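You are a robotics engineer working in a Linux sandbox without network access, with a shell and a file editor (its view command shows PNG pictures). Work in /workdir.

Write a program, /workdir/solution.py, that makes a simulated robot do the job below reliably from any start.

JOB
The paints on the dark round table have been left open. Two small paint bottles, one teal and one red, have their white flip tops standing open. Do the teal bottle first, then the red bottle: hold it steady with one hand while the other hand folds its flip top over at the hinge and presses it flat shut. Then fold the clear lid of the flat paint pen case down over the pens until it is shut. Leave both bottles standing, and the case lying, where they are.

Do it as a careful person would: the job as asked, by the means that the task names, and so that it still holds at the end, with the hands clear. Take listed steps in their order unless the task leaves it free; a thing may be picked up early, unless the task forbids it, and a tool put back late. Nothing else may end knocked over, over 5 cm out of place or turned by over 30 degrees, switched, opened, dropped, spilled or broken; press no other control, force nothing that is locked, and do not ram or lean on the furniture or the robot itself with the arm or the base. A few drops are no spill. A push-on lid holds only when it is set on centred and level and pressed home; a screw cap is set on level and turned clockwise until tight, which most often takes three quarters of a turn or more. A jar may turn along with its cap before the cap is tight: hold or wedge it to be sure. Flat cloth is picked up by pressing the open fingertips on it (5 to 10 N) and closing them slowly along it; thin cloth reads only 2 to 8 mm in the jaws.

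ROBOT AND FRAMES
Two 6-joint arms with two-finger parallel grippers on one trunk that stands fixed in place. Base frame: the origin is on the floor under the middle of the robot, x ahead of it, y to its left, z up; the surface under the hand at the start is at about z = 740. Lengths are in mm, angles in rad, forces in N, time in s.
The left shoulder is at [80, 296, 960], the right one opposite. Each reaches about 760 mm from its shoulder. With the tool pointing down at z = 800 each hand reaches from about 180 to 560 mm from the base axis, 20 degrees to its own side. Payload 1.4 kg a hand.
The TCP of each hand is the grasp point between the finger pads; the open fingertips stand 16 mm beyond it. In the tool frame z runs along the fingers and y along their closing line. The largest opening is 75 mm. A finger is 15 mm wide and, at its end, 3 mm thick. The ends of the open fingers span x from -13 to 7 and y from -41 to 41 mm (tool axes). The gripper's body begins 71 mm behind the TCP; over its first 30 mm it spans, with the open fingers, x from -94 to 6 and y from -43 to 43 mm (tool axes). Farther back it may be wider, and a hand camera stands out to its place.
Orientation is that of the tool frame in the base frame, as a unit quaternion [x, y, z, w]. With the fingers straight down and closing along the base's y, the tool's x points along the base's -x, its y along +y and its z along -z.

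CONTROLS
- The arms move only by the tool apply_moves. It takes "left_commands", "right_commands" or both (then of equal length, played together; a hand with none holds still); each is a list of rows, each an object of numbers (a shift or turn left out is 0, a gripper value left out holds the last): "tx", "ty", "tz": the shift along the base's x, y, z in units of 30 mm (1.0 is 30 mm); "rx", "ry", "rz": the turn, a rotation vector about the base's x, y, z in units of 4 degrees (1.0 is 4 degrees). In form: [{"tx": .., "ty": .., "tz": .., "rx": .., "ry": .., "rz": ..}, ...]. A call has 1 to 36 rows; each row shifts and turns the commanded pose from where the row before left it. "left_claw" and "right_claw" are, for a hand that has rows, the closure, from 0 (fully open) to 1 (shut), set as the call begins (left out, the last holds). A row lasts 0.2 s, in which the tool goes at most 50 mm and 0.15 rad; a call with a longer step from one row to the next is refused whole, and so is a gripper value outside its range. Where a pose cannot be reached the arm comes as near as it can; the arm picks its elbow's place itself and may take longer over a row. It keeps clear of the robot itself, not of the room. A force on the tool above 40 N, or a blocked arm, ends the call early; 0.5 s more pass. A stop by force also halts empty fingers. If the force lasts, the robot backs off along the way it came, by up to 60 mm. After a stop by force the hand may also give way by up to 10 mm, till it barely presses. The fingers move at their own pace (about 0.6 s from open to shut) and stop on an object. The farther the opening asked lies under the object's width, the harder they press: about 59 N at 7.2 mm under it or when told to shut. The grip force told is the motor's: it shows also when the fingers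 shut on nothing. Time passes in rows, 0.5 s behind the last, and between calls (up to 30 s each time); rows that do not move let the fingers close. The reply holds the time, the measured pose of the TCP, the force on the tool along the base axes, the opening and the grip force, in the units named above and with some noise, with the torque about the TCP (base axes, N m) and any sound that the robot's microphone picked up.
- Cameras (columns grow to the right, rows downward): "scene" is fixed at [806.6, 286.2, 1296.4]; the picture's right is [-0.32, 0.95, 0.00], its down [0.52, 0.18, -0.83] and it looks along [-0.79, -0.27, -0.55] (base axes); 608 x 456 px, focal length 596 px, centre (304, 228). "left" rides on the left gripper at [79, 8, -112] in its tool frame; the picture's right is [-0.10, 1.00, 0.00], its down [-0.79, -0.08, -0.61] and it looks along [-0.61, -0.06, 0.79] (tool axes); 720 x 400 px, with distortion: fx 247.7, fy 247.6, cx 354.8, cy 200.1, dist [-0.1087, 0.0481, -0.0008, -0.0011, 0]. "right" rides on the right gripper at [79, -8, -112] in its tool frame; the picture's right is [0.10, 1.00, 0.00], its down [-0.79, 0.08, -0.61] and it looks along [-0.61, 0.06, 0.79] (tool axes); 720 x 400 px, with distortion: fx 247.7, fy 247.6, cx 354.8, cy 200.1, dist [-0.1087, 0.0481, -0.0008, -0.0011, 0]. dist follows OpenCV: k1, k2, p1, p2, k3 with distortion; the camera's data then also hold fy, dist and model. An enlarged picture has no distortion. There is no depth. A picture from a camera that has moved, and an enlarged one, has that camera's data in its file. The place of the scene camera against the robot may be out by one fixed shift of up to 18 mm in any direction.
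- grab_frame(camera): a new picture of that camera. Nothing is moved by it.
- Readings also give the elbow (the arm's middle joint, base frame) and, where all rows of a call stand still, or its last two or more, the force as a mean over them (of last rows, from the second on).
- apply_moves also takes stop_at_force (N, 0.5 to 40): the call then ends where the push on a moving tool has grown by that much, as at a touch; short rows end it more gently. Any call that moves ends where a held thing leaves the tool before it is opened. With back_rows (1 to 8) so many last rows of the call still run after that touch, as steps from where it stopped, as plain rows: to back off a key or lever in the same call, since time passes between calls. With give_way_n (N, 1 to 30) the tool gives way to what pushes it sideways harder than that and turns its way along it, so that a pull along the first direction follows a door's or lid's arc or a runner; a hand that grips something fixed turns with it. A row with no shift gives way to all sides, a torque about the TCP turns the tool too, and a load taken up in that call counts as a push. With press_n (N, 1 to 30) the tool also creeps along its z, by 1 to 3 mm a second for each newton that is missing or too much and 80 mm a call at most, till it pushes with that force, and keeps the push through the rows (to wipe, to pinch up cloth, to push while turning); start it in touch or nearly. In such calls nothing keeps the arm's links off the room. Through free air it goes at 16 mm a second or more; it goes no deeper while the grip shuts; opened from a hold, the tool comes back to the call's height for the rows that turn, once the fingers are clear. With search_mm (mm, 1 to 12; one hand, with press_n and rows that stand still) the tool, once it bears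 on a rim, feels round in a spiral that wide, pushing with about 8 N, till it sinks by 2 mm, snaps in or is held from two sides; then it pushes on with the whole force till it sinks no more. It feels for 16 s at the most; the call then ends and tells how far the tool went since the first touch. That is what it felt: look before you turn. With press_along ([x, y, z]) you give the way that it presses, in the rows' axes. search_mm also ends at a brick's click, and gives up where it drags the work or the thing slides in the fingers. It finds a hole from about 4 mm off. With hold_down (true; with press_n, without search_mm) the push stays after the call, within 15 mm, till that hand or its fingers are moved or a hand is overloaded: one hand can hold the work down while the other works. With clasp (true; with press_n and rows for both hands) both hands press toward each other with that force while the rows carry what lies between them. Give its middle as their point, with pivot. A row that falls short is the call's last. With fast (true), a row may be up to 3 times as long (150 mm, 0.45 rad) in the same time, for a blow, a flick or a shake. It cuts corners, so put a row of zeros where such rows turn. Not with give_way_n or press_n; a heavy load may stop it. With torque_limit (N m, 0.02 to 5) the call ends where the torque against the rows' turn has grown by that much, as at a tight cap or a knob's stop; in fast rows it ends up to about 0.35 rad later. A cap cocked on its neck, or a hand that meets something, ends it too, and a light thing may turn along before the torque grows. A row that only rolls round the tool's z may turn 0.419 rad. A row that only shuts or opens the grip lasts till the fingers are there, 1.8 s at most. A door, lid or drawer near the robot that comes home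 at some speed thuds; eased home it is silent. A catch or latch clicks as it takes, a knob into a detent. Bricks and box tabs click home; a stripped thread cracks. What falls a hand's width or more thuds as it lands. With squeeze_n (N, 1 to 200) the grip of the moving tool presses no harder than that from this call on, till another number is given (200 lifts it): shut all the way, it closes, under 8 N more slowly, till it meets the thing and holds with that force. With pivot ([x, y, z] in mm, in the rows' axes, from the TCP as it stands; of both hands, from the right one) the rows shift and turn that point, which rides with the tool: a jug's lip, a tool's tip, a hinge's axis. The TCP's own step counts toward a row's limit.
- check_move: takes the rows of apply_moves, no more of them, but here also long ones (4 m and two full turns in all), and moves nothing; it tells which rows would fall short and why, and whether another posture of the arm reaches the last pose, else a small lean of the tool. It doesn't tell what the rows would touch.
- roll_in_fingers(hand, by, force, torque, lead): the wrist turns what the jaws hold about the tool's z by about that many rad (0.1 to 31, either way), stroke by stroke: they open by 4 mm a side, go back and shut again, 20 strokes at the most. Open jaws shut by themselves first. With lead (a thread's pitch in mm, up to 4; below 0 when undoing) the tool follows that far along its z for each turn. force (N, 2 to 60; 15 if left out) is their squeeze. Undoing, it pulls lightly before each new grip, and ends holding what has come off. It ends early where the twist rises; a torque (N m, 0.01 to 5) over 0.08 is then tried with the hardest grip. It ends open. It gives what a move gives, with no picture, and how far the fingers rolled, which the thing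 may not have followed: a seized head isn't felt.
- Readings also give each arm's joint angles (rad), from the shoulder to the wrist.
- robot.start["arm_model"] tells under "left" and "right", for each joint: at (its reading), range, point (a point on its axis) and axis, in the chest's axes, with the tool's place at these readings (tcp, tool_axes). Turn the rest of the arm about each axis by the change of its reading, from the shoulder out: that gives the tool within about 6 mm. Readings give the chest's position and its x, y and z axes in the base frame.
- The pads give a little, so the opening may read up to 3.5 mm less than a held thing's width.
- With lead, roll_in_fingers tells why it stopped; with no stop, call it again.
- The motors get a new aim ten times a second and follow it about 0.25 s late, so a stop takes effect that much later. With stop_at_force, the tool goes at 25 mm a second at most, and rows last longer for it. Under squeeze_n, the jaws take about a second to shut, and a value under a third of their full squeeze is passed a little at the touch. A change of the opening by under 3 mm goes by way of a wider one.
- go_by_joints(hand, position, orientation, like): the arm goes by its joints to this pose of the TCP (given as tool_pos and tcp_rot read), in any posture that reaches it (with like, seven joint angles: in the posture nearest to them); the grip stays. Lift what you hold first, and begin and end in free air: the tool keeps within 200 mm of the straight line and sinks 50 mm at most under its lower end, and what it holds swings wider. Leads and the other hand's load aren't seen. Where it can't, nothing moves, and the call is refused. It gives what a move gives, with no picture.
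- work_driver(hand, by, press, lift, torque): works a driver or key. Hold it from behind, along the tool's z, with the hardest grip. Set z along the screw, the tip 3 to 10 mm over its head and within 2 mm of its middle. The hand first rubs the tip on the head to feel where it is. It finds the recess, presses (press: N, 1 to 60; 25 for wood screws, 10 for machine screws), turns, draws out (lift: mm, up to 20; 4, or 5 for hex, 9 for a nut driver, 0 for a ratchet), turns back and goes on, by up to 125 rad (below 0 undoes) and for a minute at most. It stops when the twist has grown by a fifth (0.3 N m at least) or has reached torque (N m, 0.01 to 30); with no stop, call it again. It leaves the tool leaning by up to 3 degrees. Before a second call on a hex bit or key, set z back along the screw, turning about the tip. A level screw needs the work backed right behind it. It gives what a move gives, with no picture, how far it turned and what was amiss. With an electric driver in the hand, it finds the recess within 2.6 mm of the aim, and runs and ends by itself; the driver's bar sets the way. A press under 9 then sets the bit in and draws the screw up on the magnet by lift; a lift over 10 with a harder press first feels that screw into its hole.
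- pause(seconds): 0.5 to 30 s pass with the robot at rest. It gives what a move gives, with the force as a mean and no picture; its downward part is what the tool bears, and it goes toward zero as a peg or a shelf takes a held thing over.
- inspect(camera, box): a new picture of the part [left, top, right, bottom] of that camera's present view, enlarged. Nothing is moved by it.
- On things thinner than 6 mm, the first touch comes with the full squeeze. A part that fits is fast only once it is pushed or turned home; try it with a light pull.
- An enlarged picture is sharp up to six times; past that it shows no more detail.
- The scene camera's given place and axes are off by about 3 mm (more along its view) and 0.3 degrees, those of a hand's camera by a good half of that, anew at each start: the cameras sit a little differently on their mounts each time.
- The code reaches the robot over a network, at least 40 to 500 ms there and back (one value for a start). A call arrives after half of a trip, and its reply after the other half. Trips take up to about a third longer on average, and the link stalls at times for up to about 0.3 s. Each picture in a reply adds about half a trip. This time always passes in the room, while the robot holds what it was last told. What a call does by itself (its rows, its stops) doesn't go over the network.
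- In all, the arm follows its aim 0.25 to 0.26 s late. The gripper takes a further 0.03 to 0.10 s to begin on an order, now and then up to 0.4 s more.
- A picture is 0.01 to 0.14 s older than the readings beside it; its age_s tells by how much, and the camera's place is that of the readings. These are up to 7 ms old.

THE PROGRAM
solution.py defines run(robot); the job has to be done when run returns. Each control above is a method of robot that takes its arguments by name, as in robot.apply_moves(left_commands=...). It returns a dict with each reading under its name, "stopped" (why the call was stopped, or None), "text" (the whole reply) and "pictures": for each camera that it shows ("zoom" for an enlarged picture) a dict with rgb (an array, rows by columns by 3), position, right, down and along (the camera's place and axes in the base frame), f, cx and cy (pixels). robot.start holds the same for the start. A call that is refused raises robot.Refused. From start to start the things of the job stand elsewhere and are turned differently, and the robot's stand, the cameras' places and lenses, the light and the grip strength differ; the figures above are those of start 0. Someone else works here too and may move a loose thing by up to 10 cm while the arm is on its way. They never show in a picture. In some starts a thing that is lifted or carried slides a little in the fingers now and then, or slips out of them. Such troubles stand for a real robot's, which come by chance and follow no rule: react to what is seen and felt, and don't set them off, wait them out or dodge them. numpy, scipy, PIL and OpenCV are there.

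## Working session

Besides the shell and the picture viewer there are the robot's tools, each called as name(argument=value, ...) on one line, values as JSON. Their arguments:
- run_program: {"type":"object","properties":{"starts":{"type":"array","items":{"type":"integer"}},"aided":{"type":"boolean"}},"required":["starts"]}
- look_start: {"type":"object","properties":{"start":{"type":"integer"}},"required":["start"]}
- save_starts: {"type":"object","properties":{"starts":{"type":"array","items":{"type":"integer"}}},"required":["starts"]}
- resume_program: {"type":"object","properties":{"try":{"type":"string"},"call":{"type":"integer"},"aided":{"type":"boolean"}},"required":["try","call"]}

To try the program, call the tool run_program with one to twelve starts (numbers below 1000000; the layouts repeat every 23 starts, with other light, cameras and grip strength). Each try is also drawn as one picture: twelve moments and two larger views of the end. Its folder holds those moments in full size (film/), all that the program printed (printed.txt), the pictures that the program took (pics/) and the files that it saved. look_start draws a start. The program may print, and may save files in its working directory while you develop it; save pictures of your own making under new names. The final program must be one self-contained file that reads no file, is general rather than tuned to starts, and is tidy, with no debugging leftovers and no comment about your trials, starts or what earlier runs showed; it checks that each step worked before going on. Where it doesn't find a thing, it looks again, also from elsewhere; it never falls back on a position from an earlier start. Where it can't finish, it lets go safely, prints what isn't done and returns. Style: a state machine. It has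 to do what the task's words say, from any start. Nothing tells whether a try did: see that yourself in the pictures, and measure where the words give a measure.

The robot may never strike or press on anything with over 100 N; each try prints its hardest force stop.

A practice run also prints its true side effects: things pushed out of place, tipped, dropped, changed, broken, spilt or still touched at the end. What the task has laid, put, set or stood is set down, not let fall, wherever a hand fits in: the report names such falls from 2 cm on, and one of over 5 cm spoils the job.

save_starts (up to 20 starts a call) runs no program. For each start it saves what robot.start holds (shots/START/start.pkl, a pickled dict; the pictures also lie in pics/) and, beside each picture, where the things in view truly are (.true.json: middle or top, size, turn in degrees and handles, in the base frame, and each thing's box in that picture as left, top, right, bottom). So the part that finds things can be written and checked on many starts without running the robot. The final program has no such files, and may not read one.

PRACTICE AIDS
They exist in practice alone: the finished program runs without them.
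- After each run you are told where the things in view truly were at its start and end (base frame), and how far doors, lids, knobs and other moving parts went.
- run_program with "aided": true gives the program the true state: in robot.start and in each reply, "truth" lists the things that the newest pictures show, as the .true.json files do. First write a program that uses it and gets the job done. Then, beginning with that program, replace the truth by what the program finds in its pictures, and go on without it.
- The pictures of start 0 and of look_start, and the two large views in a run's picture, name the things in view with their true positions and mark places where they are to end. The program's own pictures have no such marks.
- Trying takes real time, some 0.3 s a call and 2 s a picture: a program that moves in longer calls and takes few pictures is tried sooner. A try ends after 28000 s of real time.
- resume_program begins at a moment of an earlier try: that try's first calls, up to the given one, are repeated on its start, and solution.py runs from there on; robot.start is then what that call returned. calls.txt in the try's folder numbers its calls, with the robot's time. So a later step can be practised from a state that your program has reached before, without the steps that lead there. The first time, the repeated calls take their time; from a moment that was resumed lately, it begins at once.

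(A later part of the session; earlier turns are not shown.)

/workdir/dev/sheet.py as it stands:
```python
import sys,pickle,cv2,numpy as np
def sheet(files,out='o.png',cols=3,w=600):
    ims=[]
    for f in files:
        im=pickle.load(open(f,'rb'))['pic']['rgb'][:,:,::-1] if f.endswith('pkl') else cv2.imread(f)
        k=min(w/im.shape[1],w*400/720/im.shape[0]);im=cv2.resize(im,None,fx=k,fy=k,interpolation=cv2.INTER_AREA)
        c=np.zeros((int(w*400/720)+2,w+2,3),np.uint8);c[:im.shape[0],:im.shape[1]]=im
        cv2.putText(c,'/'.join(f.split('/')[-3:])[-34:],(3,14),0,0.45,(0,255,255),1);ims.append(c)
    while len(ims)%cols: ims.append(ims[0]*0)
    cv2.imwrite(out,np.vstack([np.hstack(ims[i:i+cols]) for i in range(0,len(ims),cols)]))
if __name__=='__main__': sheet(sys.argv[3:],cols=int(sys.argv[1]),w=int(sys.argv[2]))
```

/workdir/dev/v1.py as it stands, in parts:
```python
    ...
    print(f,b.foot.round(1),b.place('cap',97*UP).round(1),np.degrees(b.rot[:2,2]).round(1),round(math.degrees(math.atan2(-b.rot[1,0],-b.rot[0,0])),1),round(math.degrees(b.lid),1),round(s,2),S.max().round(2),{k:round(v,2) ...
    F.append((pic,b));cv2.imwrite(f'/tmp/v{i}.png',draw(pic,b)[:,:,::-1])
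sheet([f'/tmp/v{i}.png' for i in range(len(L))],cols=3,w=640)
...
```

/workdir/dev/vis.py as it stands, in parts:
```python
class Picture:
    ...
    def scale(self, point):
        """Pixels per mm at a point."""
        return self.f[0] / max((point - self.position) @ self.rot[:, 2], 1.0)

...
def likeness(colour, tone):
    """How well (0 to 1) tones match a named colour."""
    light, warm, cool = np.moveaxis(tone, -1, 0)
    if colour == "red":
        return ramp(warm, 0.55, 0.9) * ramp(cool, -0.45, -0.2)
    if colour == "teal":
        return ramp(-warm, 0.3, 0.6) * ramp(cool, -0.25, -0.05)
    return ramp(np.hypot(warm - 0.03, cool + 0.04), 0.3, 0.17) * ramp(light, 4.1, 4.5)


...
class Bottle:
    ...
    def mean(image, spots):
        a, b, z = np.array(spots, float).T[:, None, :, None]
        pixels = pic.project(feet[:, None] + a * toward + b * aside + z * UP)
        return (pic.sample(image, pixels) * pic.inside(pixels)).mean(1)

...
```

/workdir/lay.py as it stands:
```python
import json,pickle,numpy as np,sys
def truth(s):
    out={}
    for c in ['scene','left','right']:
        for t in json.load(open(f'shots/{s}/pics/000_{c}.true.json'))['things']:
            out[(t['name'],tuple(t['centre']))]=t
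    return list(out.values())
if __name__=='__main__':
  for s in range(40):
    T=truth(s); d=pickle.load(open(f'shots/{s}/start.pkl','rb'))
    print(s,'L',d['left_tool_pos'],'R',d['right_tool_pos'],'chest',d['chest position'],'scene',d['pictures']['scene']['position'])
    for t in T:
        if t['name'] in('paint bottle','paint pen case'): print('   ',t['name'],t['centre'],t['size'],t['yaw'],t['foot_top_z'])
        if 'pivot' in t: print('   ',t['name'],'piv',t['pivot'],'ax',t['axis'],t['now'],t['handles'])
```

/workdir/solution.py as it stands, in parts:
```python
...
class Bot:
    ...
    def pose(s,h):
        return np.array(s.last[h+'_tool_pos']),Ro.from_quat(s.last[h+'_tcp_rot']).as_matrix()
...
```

View /workdir/o.png

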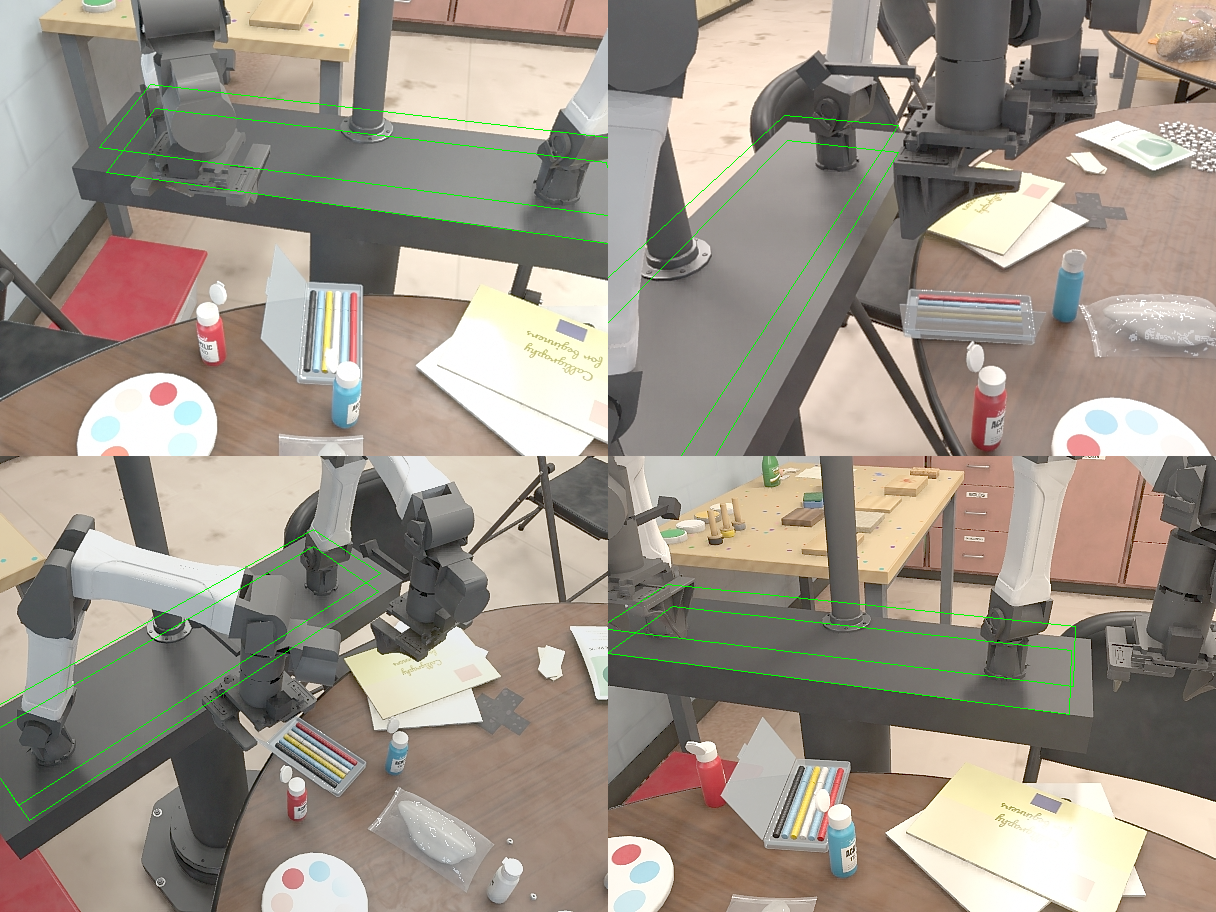

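```bash
cd /workdir; mkdir -p src
cat > src/1_base.py <<'E'
"""Shut the flip tops of the teal and the red paint bottle, then the lid of the pen case.

Each thing is found by its colours, and its pose is then measured by fitting its outline in an enlarged picture.
A hand always aims by its own camera, so the errors of its readings cancel.  Lengths are in mm, angles in rad.
"""
import math
from collections import namedtuple

import cv2
import numpy as np
from scipy.spatial.transform import Rotation

TABLE = 740.0
UP = np.array([0.0, 0.0, 1.0])
SIDES = ("left", "right")
OTHER = {"left": "right", "right": "left"}

Pose = namedtuple("Pose", "pos rot")


# ---------------------------------------------------------------- geometry

def unit(v):
    v = np.asarray(v, float)
    return v / np.maximum(np.linalg.norm(v, axis=-1, keepdims=True), 1e-9)


def heading(angle):
    return np.array([math.cos(angle), math.sin(angle), 0.0])


def turn(vector):
    return Rotation.from_rotvec(vector).as_matrix()


def turn_between(start, end):
    return Rotation.from_matrix(end @ start.T).as_rotvec()


def shifted(pose, shift):
    return Pose(pose.pos + shift, pose.rot)


def ramp(x, low, high):
    return np.clip((x - low) / (high - low), 0, 1)


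def rings(profile, count=24):
    """Corners of a turned shape, from pairs of radius and height."""
    angles = np.linspace(0, 2 * np.pi, count, endpoint=False)
    return np.array([(r * math.cos(a), r * math.sin(a), z) for r, z in profile for a in angles])


def box(low, high):
    return np.array([(x, y, z) for x in (low[0], high[0]) for y in (low[1], high[1]) for z in (low[2], high[2])], float)


def table_grid(centre, half, step):
    x, y = np.meshgrid(np.arange(-half[0], half[0] + 1e-6, step), np.arange(-half[1], half[1] + 1e-6, step))
    return np.c_[x.ravel() + centre[0], y.ravel() + centre[1], np.full(x.size, TABLE)]


def solid_distance(points, corners, is_round=False):
    """Signed distance to the box, or the upright cylinder, that the corners span."""
    low, high = corners.min(0), corners.max(0)
    offset, half = np.abs(points - (low + high) / 2), (high - low) / 2
    if is_round:
        offset, half = np.stack([np.hypot(offset[..., 0], offset[..., 1]), offset[..., 2]], -1), half[1:]
    out = offset - half
    return np.linalg.norm(np.maximum(out, 0), axis=-1) + np.minimum(out.max(-1), 0)


E
cat > src/2_things.py <<'E'
# ---------------------------------------------------------------- the things

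class Thing:
    """A thing with a hinged lid.  Its frame stands on the table; x runs from the hinge over the shut lid."""

    PARTS, BASE, HINGE, CENTRE, OPEN, ROUND, LID_SPOTS, SPACING = {}, (), None, None, 0.0, (), None, 1.0

    def __init__(self, name, foot, rot, lid=None):
        self.name, self.foot, self.rot = name, np.array(foot, float), rot
        self.lid = self.OPEN if lid is None else lid

    def but(self, foot=None, rot=None, lid=None):
        return type(self)(self.name, self.foot if foot is None else foot, self.rot if rot is None else rot,
                          self.lid if lid is None else lid)

    @property
    def centre(self):
        return self.foot + self.rot @ self.CENTRE

    @property
    def pivot(self):
        return self.foot + self.rot @ self.HINGE

    @property
    def lean(self):
        """The turn that takes the vertical to the thing's axis."""
        return turn(np.cross(UP, self.rot[:, 2]))

    def frame(self, part):
        if part in self.BASE:
            return Pose(self.foot, self.rot)
        return Pose(self.pivot, self.rot @ turn([0, -self.lid, 0]))

    def place(self, part, local):
        origin, rot = self.frame(part)
        return local @ rot.T + origin

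    def corners(self):
        return np.vstack([self.place(part, local) for part, local in self.PARTS.items()])

    def nudged(self, change):
        """Shifted, turned about its centre and with its lid moved, by seven numbers."""
        rot = turn(change[3:6]) @ self.rot
        return self.but(self.centre + change[:3] - rot @ self.CENTRE, rot, self.lid + change[6])

    def upright(self, about=None):
        """Stood level on the table, by taking its lean out about a point."""
        about = self.centre if about is None else about
        centre = about + self.lean.T @ (self.centre - about)
        return self.but([centre[0], centre[1], TABLE], self.lean.T @ self.rot)

    def distance(self, points, parts=None):
        out = []
        for part in parts or self.PARTS:
            origin, rot = self.frame(part)
            out.append(solid_distance((points - origin) @ rot, self.PARTS[part], part in self.ROUND))
        return np.min(out, 0)

    def colour(self, part):
        raise NotImplementedError

    def plain(self, part, local, parts):
        """Which outline points have the part's own colour behind them."""
        return np.ones(len(local), bool)


class Bottle(Thing):
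    PARTS = {"body": rings([(14.7, 0), (16.1, 2.5), (16.1, 72), (12.5, 78.3), (11, 81.5)]),
             "cap": rings([(13.45, 81.5), (13.45, 96.5), (12.95, 97)]),
             "lid": rings([(12.85, -0.4), (13.35, 0.1), (13.35, 4.05), (12.85, 4.55)]) + [13.55, 0, 0],
             "tab": box((25, -5.9, 2.3), (30.3, 5.9, 3.6))}
    BASE, ROUND = ("body", "cap"), ("body", "cap", "lid")
    HINGE, CENTRE, OPEN = np.array([-13.4, 0, 98]), np.array([0, 0, 97.0]), math.radians(110)
    LID_SPOTS, SPACING = rings([(4, 2), (9, 2)], 8) + [13.5, 0, 0], 1.5
    ARC, LID_TOP, STAND_OFF = 15.5, 4.5, 5.0

    def colour(self, part):
        return self.name if part == "body" else "white"

    def plain(self, part, local, parts):
        off_label = (local[:, 2] > 62) | (local[:, 2] < 4) | ((local[:, 0] < 2) & ("lid" in parts))
        return off_label | (part != "body")


class Case(Thing):
    PARTS = {"tray": box((-42.5, -85, 0), (42.5, 85, 15)),
             "lid": box((0, -85, -0.5), (85, 85, 1.0)),
             "tab": box((84, -15, -0.5), (89, 15, 1.0))}
    BASE = ("tray",)
    HINGE, CENTRE, OPEN = np.array([-42.5, 0, 16]), np.array([0, 0, 15.0]), math.radians(120)
    LID_SPOTS, SPACING = np.array([(x, y, 0) for x in (20, 45, 75) for y in (-70, -35, 0, 35, 70)], float), 4.0
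    ARC, LID_TOP, STAND_OFF = 68.0, 1.0, 9.0

    def colour(self, part):
        return "clear"


E
cat > src/3_vision.py <<'E'
# ---------------------------------------------------------------- vision

class Camera:
    def __init__(self, data):
        self.position = np.array(data["position"], float)
        self.rot = Rotation.from_matrix(np.array([data["right"], data["down"], data["along"]], float).T).as_matrix()
        self.focal = np.array([data["f"], data.get("fy") or data["f"]], float)
        self.centre = np.array([data["cx"], data["cy"]], float)
        self.dist = data.get("dist")
        self.size = np.array(np.shape(data["rgb"])[1::-1])

    def project(self, points):
        local = (points - self.position) @ self.rot
        xy = local[..., :2] / np.maximum(local[..., 2:], 1.0)
        if self.dist is not None:
            r2 = np.minimum(np.sum(xy * xy, -1, keepdims=True), 4.0)
            xy = xy * (1 + self.dist[0] * r2 + self.dist[1] * r2 * r2)
        return xy * self.focal + self.centre - 0.5

    def scale(self, point):
        """Pixels per mm at a point."""
        return self.focal[0] / max((point - self.position) @ self.rot[:, 2], 40.0)

    def inside(self, pixels, margin=2):
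        return np.all((pixels >= margin) & (pixels < self.size - margin), -1)


class Picture(Camera):
    """A picture as tones: log brightness, log of red over green, log of blue over green."""

    def __init__(self, data):
        super().__init__(data)
        smooth = cv2.GaussianBlur(np.asarray(data["rgb"], np.float32), (0, 0), 0.8)
        red, green, blue = np.log(smooth + 12).transpose(2, 0, 1)
        self.tone = np.dstack([(red + green + blue) / 3, red - green, blue - green])

    def sample(self, image, pixels):
        flat = np.clip(pixels.reshape(-1, 2), 0, self.size - 1.001)
        x, y = flat.astype(int).T
        fx, fy = (flat - np.floor(flat)).T.reshape((2, -1) + (1,) * (image.ndim - 2))
        value = ((image[y, x] * (1 - fx) + image[y, x + 1] * fx) * (1 - fy)
                 + (image[y + 1, x] * (1 - fx) + image[y + 1, x + 1] * fx) * fy)
        return value.reshape(pixels.shape[:-1] + image.shape[2:])

    def share(self, image, points):
        """The mean of an image over points in the room; a point out of view counts as 0."""
        pixels = self.project(points)
        return (self.sample(image, pixels) * self.inside(pixels)).mean(-1)


def likeness(colour, tone):
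    """How well (0 to 1) tones match a named colour."""
    light, warm, cool = np.moveaxis(tone, -1, 0)
    if colour == "red":
        return ramp(warm - np.maximum(-cool, 0), 0.3, 0.65)
    if colour == "teal":
        return ramp(-warm, 0.25, 0.55) * ramp(cool, -0.25, -0.05)
    if colour == "yellow":
        return ramp(-cool - np.maximum(warm, 0), 0.2, 0.5)
    if colour == "blue":
        return ramp(cool - warm, 0.08, 0.25)
    if colour == "clear":
        return ramp(np.hypot(warm + 0.04, cool - 0.02), 0.3, 0.18) * ramp(light, 3.9, 4.3)
    return ramp(np.hypot(warm - 0.03, cool + 0.04), 0.3, 0.17) * ramp(light, 4.0, 4.4)


def bottle_candidates(picture, name, feet):
    """Scores for a bottle of this colour standing at each of the feet, and the bottles."""
    toward = unit((picture.position - feet) * [1, 1, 0])[:, None]
    aside = np.cross(UP, toward)
    paint, white = likeness(name, picture.tone), likeness("white", picture.tone)

    def share(image, spots):
        a, b, z = np.array(spots, float).T[:, None, :, None]
        return picture.share(image, feet[:, None] + a * toward + b * aside + z * UP)

    def band(*heights):
        return [(16 * math.cos(a), 16 * math.sin(a), z) for a in (-0.9, -0.3, 0.3, 0.9) for z in heights]

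    low, high = share(paint, band(5, 11)), share(paint, band(64, 70))
    label = share(np.maximum(paint, 0.8 * white), band(22, 36, 50))
    cap = share(white, [(9, 0, 97), (-9, 0, 97), (0, 9, 97), (0, -9, 97), (13, 4, 88), (13, -4, 88)])
    around = share(paint, [(0, b, z) for b in (-20, 20) for z in (10, 40, 70)] + [(21, 5, 0), (21, -5, 0)])
    scores = (0.25 + 0.75 * low) * high * (0.25 + 0.75 * label) * cap * (1 - 0.8 * around)
    return scores, lambda i: Bottle(name, feet[i], np.eye(3))


def case_candidates(picture, name, feet):
    """Scores for the case, by the stripes of its pens, with the yellow pen over each of the feet."""
    yellow, red, blue = (likeness(colour, picture.tone) for colour in ("yellow", "red", "blue"))
    scores, turns = np.zeros(len(feet)), np.zeros(len(feet))
    seeds = np.nonzero(picture.share(yellow, feet[:, None] + 11 * UP) > 0.3)[0]
    length = np.linspace(-64, 64, 9)
    for angle in np.radians(np.arange(0, 360, 4)):
        def share(image, across, along):
            spots = np.array([(x, y, 11) for x in across for y in along]) @ turn(angle * UP).T
            return picture.share(image, feet[seeds, None] + spots)

        score = (share(yellow, [0], length) * (0.1 + 0.9 * share(red, [35.5], length))
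                 * (0.1 + 0.9 * share(blue, [-12, 24], length)) * (1 - share(yellow, [-12, 12], length))
                 * (1 - 0.5 * share(yellow, [0], [-76, 76])))
        better = score > scores[seeds]
        scores[seeds[better]], turns[seeds[better]] = score[better], angle
    return scores, lambda i: Case(name, feet[i] + 6 * heading(turns[i]), turn(turns[i] * UP))


def candidates(picture, name, centre, half, step, count=1):
    """The likeliest places of a thing in a part of the table, best first, as pairs of score and thing."""
    feet = table_grid(centre, half, step)
    scores, make = (case_candidates if name == "case" else bottle_candidates)(picture, name, feet)
    found = []
    while len(found) < count and scores.max() > 0.03:
        best = scores.argmax()
        found.append((float(scores[best]), make(best)))
        scores = scores * (np.linalg.norm(feet - feet[best], axis=1) > 45)
    return found


def outward(edges):
    return unit(edges[:, ::-1] * [1, -1])


def silhouette(picture, thing, part, spacing):
    """Points along the silhouette of a convex part (in its own frame), their normals in the picture, and its hull."""
    local = thing.PARTS[part]
    pixels = picture.project(thing.place(part, local))
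    order = cv2.convexHull(pixels.astype(np.float32), returnPoints=False)[:, 0]
    ring = np.r_[order, order[0]]
    edges = np.diff(pixels[ring], axis=0)
    run = np.r_[0, np.cumsum(np.linalg.norm(edges, axis=1))]
    at = np.arange(spacing / 2, run[-1], max(spacing, run[-1] / 300))
    i = np.searchsorted(run, at) - 1
    t = ((at - run[i]) / (run[i + 1] - run[i]))[:, None]
    return local[ring[i]] * (1 - t) + local[ring[i + 1]] * t, outward(edges[i]), pixels[order]


def depth_in(hull, pixels):
    """How far pixels lie inside a convex hull."""
    normals = outward(np.roll(hull, -1, 0) - hull)
    return np.min(np.sum(hull * normals, 1) - pixels @ normals.T, -1)


def outline(picture, thing, parts):
    """The pieces of the parts' silhouettes that show in the picture: part, points and normals."""
    scale = picture.scale(thing.centre)
    shapes = {part: silhouette(picture, thing, part, thing.SPACING * scale) for part in parts}
    for part, (local, normals, _) in shapes.items():
        pixels = picture.project(thing.place(part, local))
        keep = picture.inside(pixels, 4) & thing.plain(part, local, parts)
        for other in parts:
            if other not in (part, "body"):
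                keep &= depth_in(shapes[other][2], pixels) < -0.5 * thing.SPACING * scale
        if keep.any():
            yield part, local[keep], normals[keep]


def edge_strength(picture, pixels, normals, offsets, colour, scale):
    """Strength (0 to 1) of a step from the colour to something else, at offsets along each normal."""
    line = pixels[:, None] + normals[:, None] * offsets[:, None]
    out = max(1.5, 0.4 * scale) * normals[:, None]
    across = out[..., ::-1] * [1, -1]
    inner, outer = (np.mean([picture.sample(picture.tone, line + s * out + t * across) for t in (-1, 0, 1)], 0)
                    for s in (-1, 1))
    step = np.linalg.norm((inner - outer) * [1, 1.5, 1.5], axis=-1)
    match = likeness(colour, picture.sample(picture.tone, line - 2 * out))
    beyond = likeness(colour, picture.sample(picture.tone, line + 3 * out))
    return step / (step + 0.2) * match * (1 - {"white": 0.1, "clear": 0.4}.get(colour, 1.0) * beyond)


Edges = namedtuple("Edges", "part local normals targets weights")


def find_edges(picture, thing, parts, reach):
    """For each outline point, the best edge of the picture within `reach` mm."""
    scale = picture.scale(thing.centre)
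    offsets = np.linspace(-reach, reach, 25) * scale
    found = []
    for part, local, normals in outline(picture, thing, parts):
        pixels = picture.project(thing.place(part, local))
        profile = edge_strength(picture, pixels, normals, offsets, thing.colour(part), scale)
        best = np.argmax(profile * (1 - 0.4 * (offsets / offsets[-1]) ** 2), 1)
        strength = profile[np.arange(len(best)), best]
        near = np.abs(offsets - offsets[best][:, None]) <= max(0.6 * scale, 2.0, reach * scale / 11)
        peak = np.maximum(profile - 0.75 * strength[:, None], 0) * near + 1e-9
        shift = (peak * offsets).sum(1) / peak.sum(1)
        found.append(Edges(part, local, normals, pixels + normals * shift[:, None], ramp(strength, 0.15, 0.45)))
    return found


def misses(picture, thing, edges):
    """How far (pixels) the outline lies from the edges."""
    return np.concatenate([np.sum((picture.project(thing.place(e.part, e.local)) - e.targets) * e.normals, 1)
                           for e in edges])


def fit_outline(picture, thing, parts, reaches, axis=UP, axis_spread=0.06):
    """Draw the thing's pose and lid angle onto the picture's edges, seeking them ever nearer."""
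    lid, steps = thing.lid, np.array([0.1] * 3 + [0.002] * 4)

    def doubts(guess):
        return np.r_[(guess.rot[:2, 2] - axis[:2]) / axis_spread, (guess.foot[2] - TABLE) / 12, (guess.lid - lid) / 0.06]

    for reach in np.array(reaches) * thing.SPACING:
        edges = find_edges(picture, thing, parts, reach)
        if not edges:
            break
        scale, weights = picture.scale(thing.centre), np.concatenate([e.weights for e in edges])
        miss, doubt = misses(picture, thing, edges) / scale, doubts(thing)
        trials = [thing.nudged(step) for step in np.diag(steps)]
        miss_rate = np.array([misses(picture, t, edges) / scale - miss for t in trials]).T / steps
        doubt_rate = np.array([doubts(t) - doubt for t in trials]).T / steps
        damping = doubt_rate.T @ doubt_rate + np.diag([1e-3] * 3 + [10] * 4)
        change, spread = np.zeros(7), max(0.25, reach / 4)
        for _ in range(5):
            trust = weights / (1 + ((miss + miss_rate @ change) / spread) ** 2) / (2.5 * spread) ** 2
            change = -np.linalg.solve(miss_rate.T @ (miss_rate * trust[:, None]) + damping,
                                      miss_rate.T @ (trust * miss) + doubt_rate.T @ doubt)
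        thing = thing.nudged(change)
    return thing


def backing(picture, thing, parts, slack):
    """The share of these parts' outline that has an edge within `slack`."""
    scale, strengths = picture.scale(thing.centre), [np.full(4, 0.3)]
    offsets = np.linspace(-slack, slack, 7) * thing.SPACING * scale
    for part, local, normals in outline(picture, thing, thing.PARTS):
        if part in parts:
            pixels = picture.project(thing.place(part, local))
            profile = edge_strength(picture, pixels, normals, offsets, thing.colour(part), scale)
            strengths.append(ramp(profile.max(1), 0.1, 0.45))
    return float(np.concatenate(strengths).mean())


def lid_backing(picture, thing, slack=1.0):
    pixels = picture.project(thing.place("lid", thing.LID_SPOTS))
    colour = likeness(thing.colour("lid"), picture.sample(picture.tone, pixels))
    filled = np.where(picture.inside(pixels), colour, 0.6).mean()
    return backing(picture, thing, ("lid", "tab"), slack) * (0.3 + 0.7 * filled)


def quality(picture, thing):
    """How well (0 to 1) the picture bears the thing out, base and lid alike."""
    return min(backing(picture, thing, thing.BASE, 0.3), lid_backing(picture, thing, 0.3))


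def measure(picture, guess):
    """The pose of a thing of which only the place is roughly known, and its quality."""
    found = candidates(picture, guess.name, guess.foot, (36, 36), 2.0)
    if not found:
        return guess, 0.0
    thing = fit_outline(picture, found[0][1], guess.BASE, (3.3, 2.6, 2, 1.4, 1))
    if isinstance(thing, Bottle):
        options = [thing.but(rot=thing.rot @ turn(a * UP), lid=guess.lid) for a in np.radians(np.arange(0, 360, 5))]
    else:
        options = [thing.but(lid=a) for a in np.radians(np.arange(60, 170, 2.5))]
    scores = np.array([lid_backing(picture, option) for option in options])
    peaks = np.nonzero((scores >= np.roll(scores, 1)) & (scores >= np.roll(scores, -1)))[0]
    fits = [fit_outline(picture, options[i], guess.PARTS, (2, 1.4, 1, 0.8, 0.8))
            for i in sorted(peaks, key=lambda i: -scores[i])[:3]]
    return max(((fit, quality(picture, fit)) for fit in fits), key=lambda pair: pair[1])


E
cat > dev/load.py <<'E'
import glob,pickle,time,sys,os,json
sys.path.insert(0,'/workdir');sys.path.insert(0,'/workdir/dev')
for _f in sorted(glob.glob('/workdir/src/*.py')): exec(compile(open(_f).read(),_f,'exec'))
from sheet import sheet
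from lay import truth
def draw(data,things):
    pic=Picture(data);im=np.array(data['rgb']).copy()
    for b in things:
      for part,local,normal in outline(pic,b,b.PARTS):
        for u in pic.project(b.place(part,local)): cv2.circle(im,(int(u[0]*8),int(u[1]*8)),8,(0,255,0) if part not in b.BASE else (255,255,0),-1,cv2.LINE_AA,3)
    return im[:,:,::-1]
def yaw(b): return math.degrees(math.atan2(b.rot[1,0],b.rot[0,0]))
def desc(b): return f'{b.name} c{b.centre.round(1)} lean{np.degrees(b.rot[:2,2]).round(1)} yaw {yaw(b):.1f} lid {math.degrees(b.lid):.1f}'
def true_things(T):
    B=[];out={}
    for t in T:
        if t['name']=='paint bottle flip top' and t['pivot'][0]<600:
            a=math.atan2(t['axis'][0],-t['axis'][1]);B.append((np.array(t['pivot'])+13.4*heading(a)-98*UP,turn(a*UP),math.radians(t['now'])))
        if t['name']=='paint pen case': out['case']=Case('case',[*t['centre'][:2],740],turn(math.radians(t['yaw']-90)*UP))
    B.sort(key=lambda b:-b[0][0])
    for n,b in zip(('teal','red'),B): out[n]=Bottle(n,*b)
    return out
E
cat > dev/v3.py <<'E'
exec(open('/workdir/dev/load.py').read())
W=true_things(truth(22))
L=[f'runs/007_start22/{n}.pkl' for n in('c0','c1')]
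for i,f in enumerate(L):
    d=pickle.load(open(f,'rb'))['pic'];t=time.time();b,q=measure(Picture(d),W['case']);print(desc(b),q,time.time()-t);cv2.imwrite(f'/tmp/v{i}.png',draw(d,[b]))
sheet([f'/tmp/v{i}.png' for i in range(len(L))],cols=2,w=720)
for s in range(0,40,2):
    W=true_things(truth(s));P=pickle.load(open(f'shots/{s}/start.pkl','rb'))['pictures'];o=f'{s:2d}'
    for n in('teal','red','case'):
        o+=' | '+n
        for c in('left','right','scene'):
            C=candidates(Picture(P[c]),n,(400,0),(220,330),4.,4)
            good=[sc for sc,b in C if np.linalg.norm(b.foot-W[n].foot)<45];bad=[sc for sc,b in C if np.linalg.norm(b.foot-W[n].foot)>=45]
            o+=' %.2f/%.2f'%(max(good+[0]),max(bad+[0]))
    print(o.replace('0.','.'))
P=pickle.load(open('shots/5/start.pkl','rb'))['pictures']['scene'];Q=pickle.load(open('shots/12/start.pkl','rb'))['pictures']['scene'];S=pickle.load(open('shots/2/start.pkl','rb'))['pictures']['scene']
from scipy.optimize import least_squares
print(least_squares(lambda x:np.r_[Camera(P).project(np.array([x[0],x[1],x[2]]))-[484,261],Camera(P).project(np.array([x[0],x[1],x[3]]))-[480,296],Camera(S).project(np.array([x[0],-x[1],x[2]]))-[75,163],Camera(Q).project(np.array([x[0],x[1],x[2]]))-[402,132]],[150,400,870,820]).x)
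E
time python3 dev/v3.py
```

```text
case c[304.1  20.2 755.3] lean[-0.7  0.7] yaw 95.9 lid 122.1 0.7549395860835222 1.4278538227081299
case c[310.8  18.3 755.6] lean[-0.9  0.1] yaw 95.7 lid 121.6 0.6857080394429514 1.2649800777435303
 0 | teal .35/.00 .28/.04 .49/.04 | red .00/.15 .36/.16 .16/.17 | case .99/.26 1.00/.26 .70/.24
 2 | teal .26/.00 .64/.04 .62/.06 | red .00/.08 .97/.17 .71/.35 | case .00/.51 1.00/.26 .80/.27
 4 | teal .28/.00 .75/.04 .35/.04 | red .00/.08 .76/.16 .21/.20 | case .84/.19 1.00/.25 1.00/.31
 6 | teal .47/.00 .00/.03 .86/.00 | red .21/.13 .34/.16 1.00/.06 | case 1.00/.26 .98/.26 .98/.26
 8 | teal .46/.00 .56/.03 .33/.00 | red .78/.30 .79/.15 .48/.18 | case .99/.26 .96/.25 1.00/.25
10 | teal .52/.04 .52/.03 .65/.00 | red .86/.22 .96/.15 .68/.06 | case .90/.24 .96/.25 .00/.00
12 | teal .75/.00 .04/.93 .34/.00 | red .09/.13 .00/.86 .50/.33 | case .97/.24 .00/.72 .99/.24
14 | teal .41/.00 .59/.03 .94/.04 | red .23/.22 .55/.15 1.00/.09 | case .98/.25 .96/.26 .98/.26
16 | teal .43/.00 .63/.04 .70/.00 | red .00/.12 .36/.14 .99/.10 | case 1.00/.26 1.00/.24 .83/.22
18 | teal .34/.00 .82/.03 .28/.04 | red .00/.09 .52/.16 .93/.12 | case .94/.25 .89/.25 1.00/.26
20 | teal .65/.00 .24/.04 .82/.00 | red .00/.22 .99/.16 .76/.15 | case .44/.12 1.00/.25 .85/.25
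22 | teal .33/.00 .75/.04 .62/.05 | red .00/.09 .94/.16 .66/.24 | case .85/.23 1.00/.26 .58/.23
24 | teal .16/.00 .00/.00 .91/.03 | red .42/.14 .67/.15 .88/.22 | case 1.00/.26 1.00/.24 .96/.24
26 | teal .54/.05 .79/.04 .36/.04 | red .23/.13 .34/.15 .21/.20 | case 1.00/.25 .87/.24 .99/.28
28 | teal .24/.00 .73/.04 .21/.04 | red .00/.07 .19/.15 .28/.14 | case .81/.24 1.00/.25 .84/.24
30 | teal .50/.04 .59/.04 .54/.03 | red .65/.12 .19/.11 .75/.15 | case .98/.26 .97/.25 .83/.25
32 | teal .43/.00 .90/.03 .77/.00 | red .21/.16 .46/.18 .99/.42 | case 1.00/.26 .98/.26 .80/.28
34 | teal .49/.06 .64/.03 .92/.00 | red .64/.14 .19/.16 .98/.08 | case 1.00/.26 1.00/.26 1.00/.26
36 | teal .21/.00 .71/.04 .20/.00 | red .00/.07 .18/.16 .49/.41 | case .75/.19 .98/.26 .92/.24
38 | teal .49/.00 .80/.03 .77/.04 | red .56/.12 .98/.15 .61/.39 | case 1.00/.26 1.00/.26 .82/.23
[167.64882271 420.77009161 869.0507713  805.99551873]
real	1m31.113s
user	1m22.012s
sys	0m6.349s
```

View /workdir/o.png

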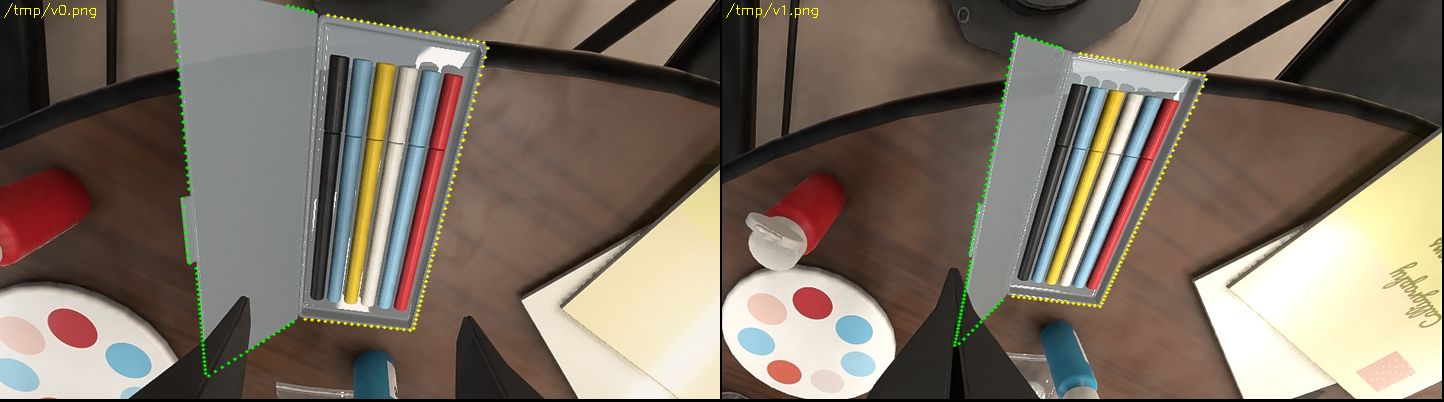

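```bash
cd /workdir; ls -la . src dev; cat src/1_base.py src/2_things.py
```

```text
.:
total 10076
drwxr-xr-x  8 agent agent    4096 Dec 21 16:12 .
drwxr-xr-x 22 root  root     4096 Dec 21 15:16 ..
-rw-r--r--  1 agent agent    1818 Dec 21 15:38 camerr.py
drwxr-xr-x  2 agent agent    4096 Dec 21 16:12 dev
-rw-r--r--  1 agent agent     749 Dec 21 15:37 lay.py
-rw-r--r--  1 agent agent 4289737 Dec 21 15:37 m1.png
-rw-r--r--  1 agent agent 4378817 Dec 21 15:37 m2.png
-rw-r--r--  1 agent agent     449 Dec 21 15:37 mont.py
-rw-r--r--  1 agent agent  838559 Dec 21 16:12 o.png
-rw-r--r--  1 agent agent  733437 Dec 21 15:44 o2.png
drwxr-xr-x  2 agent agent    4096 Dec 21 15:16 pics
drwxr-xr-x  8 agent agent    4096 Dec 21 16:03 runs
drwxr-xr-x 42 agent agent    4096 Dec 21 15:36 shots
-rw-r--r--  1 agent agent   16275 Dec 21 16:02 solution.py
drwxr-xr-x  2 agent agent    4096 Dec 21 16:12 src
drwxr-xr-x  3 agent agent    4096 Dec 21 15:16 start0

dev:
total 96
drwxr-xr-x 2 agent agent  4096 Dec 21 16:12 .
drwxr-xr-x 8 agent agent  4096 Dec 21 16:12 ..
-rw-r--r-- 1 agent agent  1926 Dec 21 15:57 bot2.py
-rw-r--r-- 1 agent agent  1956 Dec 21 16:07 cal.py
-rw-r--r-- 1 agent agent  5372 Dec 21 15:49 kin.py
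-rw-r--r-- 1 agent agent  3369 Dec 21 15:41 lib0.py
-rw-r--r-- 1 agent agent  1273 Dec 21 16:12 load.py
-rw-r--r-- 1 agent agent   880 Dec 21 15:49 p1.py
-rw-r--r-- 1 agent agent   571 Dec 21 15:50 p2.py
-rw-r--r-- 1 agent agent  4995 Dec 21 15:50 plan.py
-rw-r--r-- 1 agent agent   730 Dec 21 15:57 sheet.py
-rw-r--r-- 1 agent agent   970 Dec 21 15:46 show1.py
-rw-r--r-- 1 agent agent   692 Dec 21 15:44 t1.py
-rw-r--r-- 1 agent agent  3205 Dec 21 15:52 t2.py
-rw-r--r-- 1 agent agent  1012 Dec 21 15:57 t3.py
-rw-r--r-- 1 agent agent   613 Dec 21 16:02 t4.py
-rw-r--r-- 1 agent agent  1455 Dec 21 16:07 v1.py
-rw-r--r-- 1 agent agent   497 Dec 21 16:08 v2.py
-rw-r--r-- 1 agent agent  1403 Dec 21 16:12 v3.py
-rw-r--r-- 1 agent agent 11098 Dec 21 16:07 vis.py

src:
total 32
drwxr-xr-x 2 agent agent  4096 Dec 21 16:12 .
drwxr-xr-x 8 agent agent  4096 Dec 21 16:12 ..
-rw-r--r-- 1 agent agent  2316 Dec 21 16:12 1_base.py
-rw-r--r-- 1 agent agent  3907 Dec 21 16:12 2_things.py
-rw-r--r-- 1 agent agent 13124 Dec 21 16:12 3_vision.py
"""Shut the flip tops of the teal and the red paint bottle, then the lid of the pen case.

Each thing is found by its colours, and its pose is then measured by fitting its outline in an enlarged picture.
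A hand always aims by its own camera, so the errors of its readings cancel.  Lengths are in mm, angles in rad.
"""
import math
from collections import namedtuple

import cv2
import numpy as np
from scipy.spatial.transform import Rotation

TABLE = 740.0
UP = np.array([0.0, 0.0, 1.0])
SIDES = ("left", "right")
OTHER = {"left": "right", "right": "left"}

Pose = namedtuple("Pose", "pos rot")


# ---------------------------------------------------------------- geometry

def unit(v):
    v = np.asarray(v, float)
    return v / np.maximum(np.linalg.norm(v, axis=-1, keepdims=True), 1e-9)


def heading(angle):
    return np.array([math.cos(angle), math.sin(angle), 0.0])


def turn(vector):
    return Rotation.from_rotvec(vector).as_matrix()


def turn_between(start, end):
    return Rotation.from_matrix(end @ start.T).as_rotvec()


def shifted(pose, shift):
    return Pose(pose.pos + shift, pose.rot)


def ramp(x, low, high):
    return np.clip((x - low) / (high - low), 0, 1)


def rings(profile, count=24):
    """Corners of a turned shape, from pairs of radius and height."""
    angles = np.linspace(0, 2 * np.pi, count, endpoint=False)
    return np.array([(r * math.cos(a), r * math.sin(a), z) for r, z in profile for a in angles])


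def box(low, high):
    return np.array([(x, y, z) for x in (low[0], high[0]) for y in (low[1], high[1]) for z in (low[2], high[2])], float)


def table_grid(centre, half, step):
    x, y = np.meshgrid(np.arange(-half[0], half[0] + 1e-6, step), np.arange(-half[1], half[1] + 1e-6, step))
    return np.c_[x.ravel() + centre[0], y.ravel() + centre[1], np.full(x.size, TABLE)]


def solid_distance(points, corners, is_round=False):
    """Signed distance to the box, or the upright cylinder, that the corners span."""
    low, high = corners.min(0), corners.max(0)
    offset, half = np.abs(points - (low + high) / 2), (high - low) / 2
    if is_round:
        offset, half = np.stack([np.hypot(offset[..., 0], offset[..., 1]), offset[..., 2]], -1), half[1:]
    out = offset - half
    return np.linalg.norm(np.maximum(out, 0), axis=-1) + np.minimum(out.max(-1), 0)


# ---------------------------------------------------------------- the things

class Thing:
    """A thing with a hinged lid.  Its frame stands on the table; x runs from the hinge over the shut lid."""

    PARTS, BASE, HINGE, CENTRE, OPEN, ROUND, LID_SPOTS, SPACING = {}, (), None, None, 0.0, (), None, 1.0

    def __init__(self, name, foot, rot, lid=None):
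        self.name, self.foot, self.rot = name, np.array(foot, float), rot
        self.lid = self.OPEN if lid is None else lid

    def but(self, foot=None, rot=None, lid=None):
        return type(self)(self.name, self.foot if foot is None else foot, self.rot if rot is None else rot,
                          self.lid if lid is None else lid)

    @property
    def centre(self):
        return self.foot + self.rot @ self.CENTRE

    @property
    def pivot(self):
        return self.foot + self.rot @ self.HINGE

    @property
    def lean(self):
        """The turn that takes the vertical to the thing's axis."""
        return turn(np.cross(UP, self.rot[:, 2]))

    def frame(self, part):
        if part in self.BASE:
            return Pose(self.foot, self.rot)
        return Pose(self.pivot, self.rot @ turn([0, -self.lid, 0]))

    def place(self, part, local):
        origin, rot = self.frame(part)
        return local @ rot.T + origin

    def corners(self):
        return np.vstack([self.place(part, local) for part, local in self.PARTS.items()])

    def nudged(self, change):
        """Shifted, turned about its centre and with its lid moved, by seven numbers."""
        rot = turn(change[3:6]) @ self.rot
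        return self.but(self.centre + change[:3] - rot @ self.CENTRE, rot, self.lid + change[6])

    def upright(self, about=None):
        """Stood level on the table, by taking its lean out about a point."""
        about = self.centre if about is None else about
        centre = about + self.lean.T @ (self.centre - about)
        return self.but([centre[0], centre[1], TABLE], self.lean.T @ self.rot)

    def distance(self, points, parts=None):
        out = []
        for part in parts or self.PARTS:
            origin, rot = self.frame(part)
            out.append(solid_distance((points - origin) @ rot, self.PARTS[part], part in self.ROUND))
        return np.min(out, 0)

    def colour(self, part):
        raise NotImplementedError

    def plain(self, part, local, parts):
        """Which outline points have the part's own colour behind them."""
        return np.ones(len(local), bool)


class Bottle(Thing):
    PARTS = {"body": rings([(14.7, 0), (16.1, 2.5), (16.1, 72), (12.5, 78.3), (11, 81.5)]),
             "cap": rings([(13.45, 81.5), (13.45, 96.5), (12.95, 97)]),
             "lid": rings([(12.85, -0.4), (13.35, 0.1), (13.35, 4.05), (12.85, 4.55)]) + [13.55, 0, 0],
             "tab": box((25, -5.9, 2.3), (30.3, 5.9, 3.6))}
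    BASE, ROUND = ("body", "cap"), ("body", "cap", "lid")
    HINGE, CENTRE, OPEN = np.array([-13.4, 0, 98]), np.array([0, 0, 97.0]), math.radians(110)
    LID_SPOTS, SPACING = rings([(4, 2), (9, 2)], 8) + [13.5, 0, 0], 1.5
    ARC, LID_TOP, STAND_OFF = 15.5, 4.5, 5.0

    def colour(self, part):
        return self.name if part == "body" else "white"

    def plain(self, part, local, parts):
        off_label = (local[:, 2] > 62) | (local[:, 2] < 4) | ((local[:, 0] < 2) & ("lid" in parts))
        return off_label | (part != "body")


class Case(Thing):
    PARTS = {"tray": box((-42.5, -85, 0), (42.5, 85, 15)),
             "lid": box((0, -85, -0.5), (85, 85, 1.0)),
             "tab": box((84, -15, -0.5), (89, 15, 1.0))}
    BASE = ("tray",)
    HINGE, CENTRE, OPEN = np.array([-42.5, 0, 16]), np.array([0, 0, 15.0]), math.radians(120)
    LID_SPOTS, SPACING = np.array([(x, y, 0) for x in (20, 45, 75) for y in (-70, -35, 0, 35, 70)], float), 4.0
    ARC, LID_TOP, STAND_OFF = 68.0, 1.0, 9.0

    def colour(self, part):
        return "clear"
```

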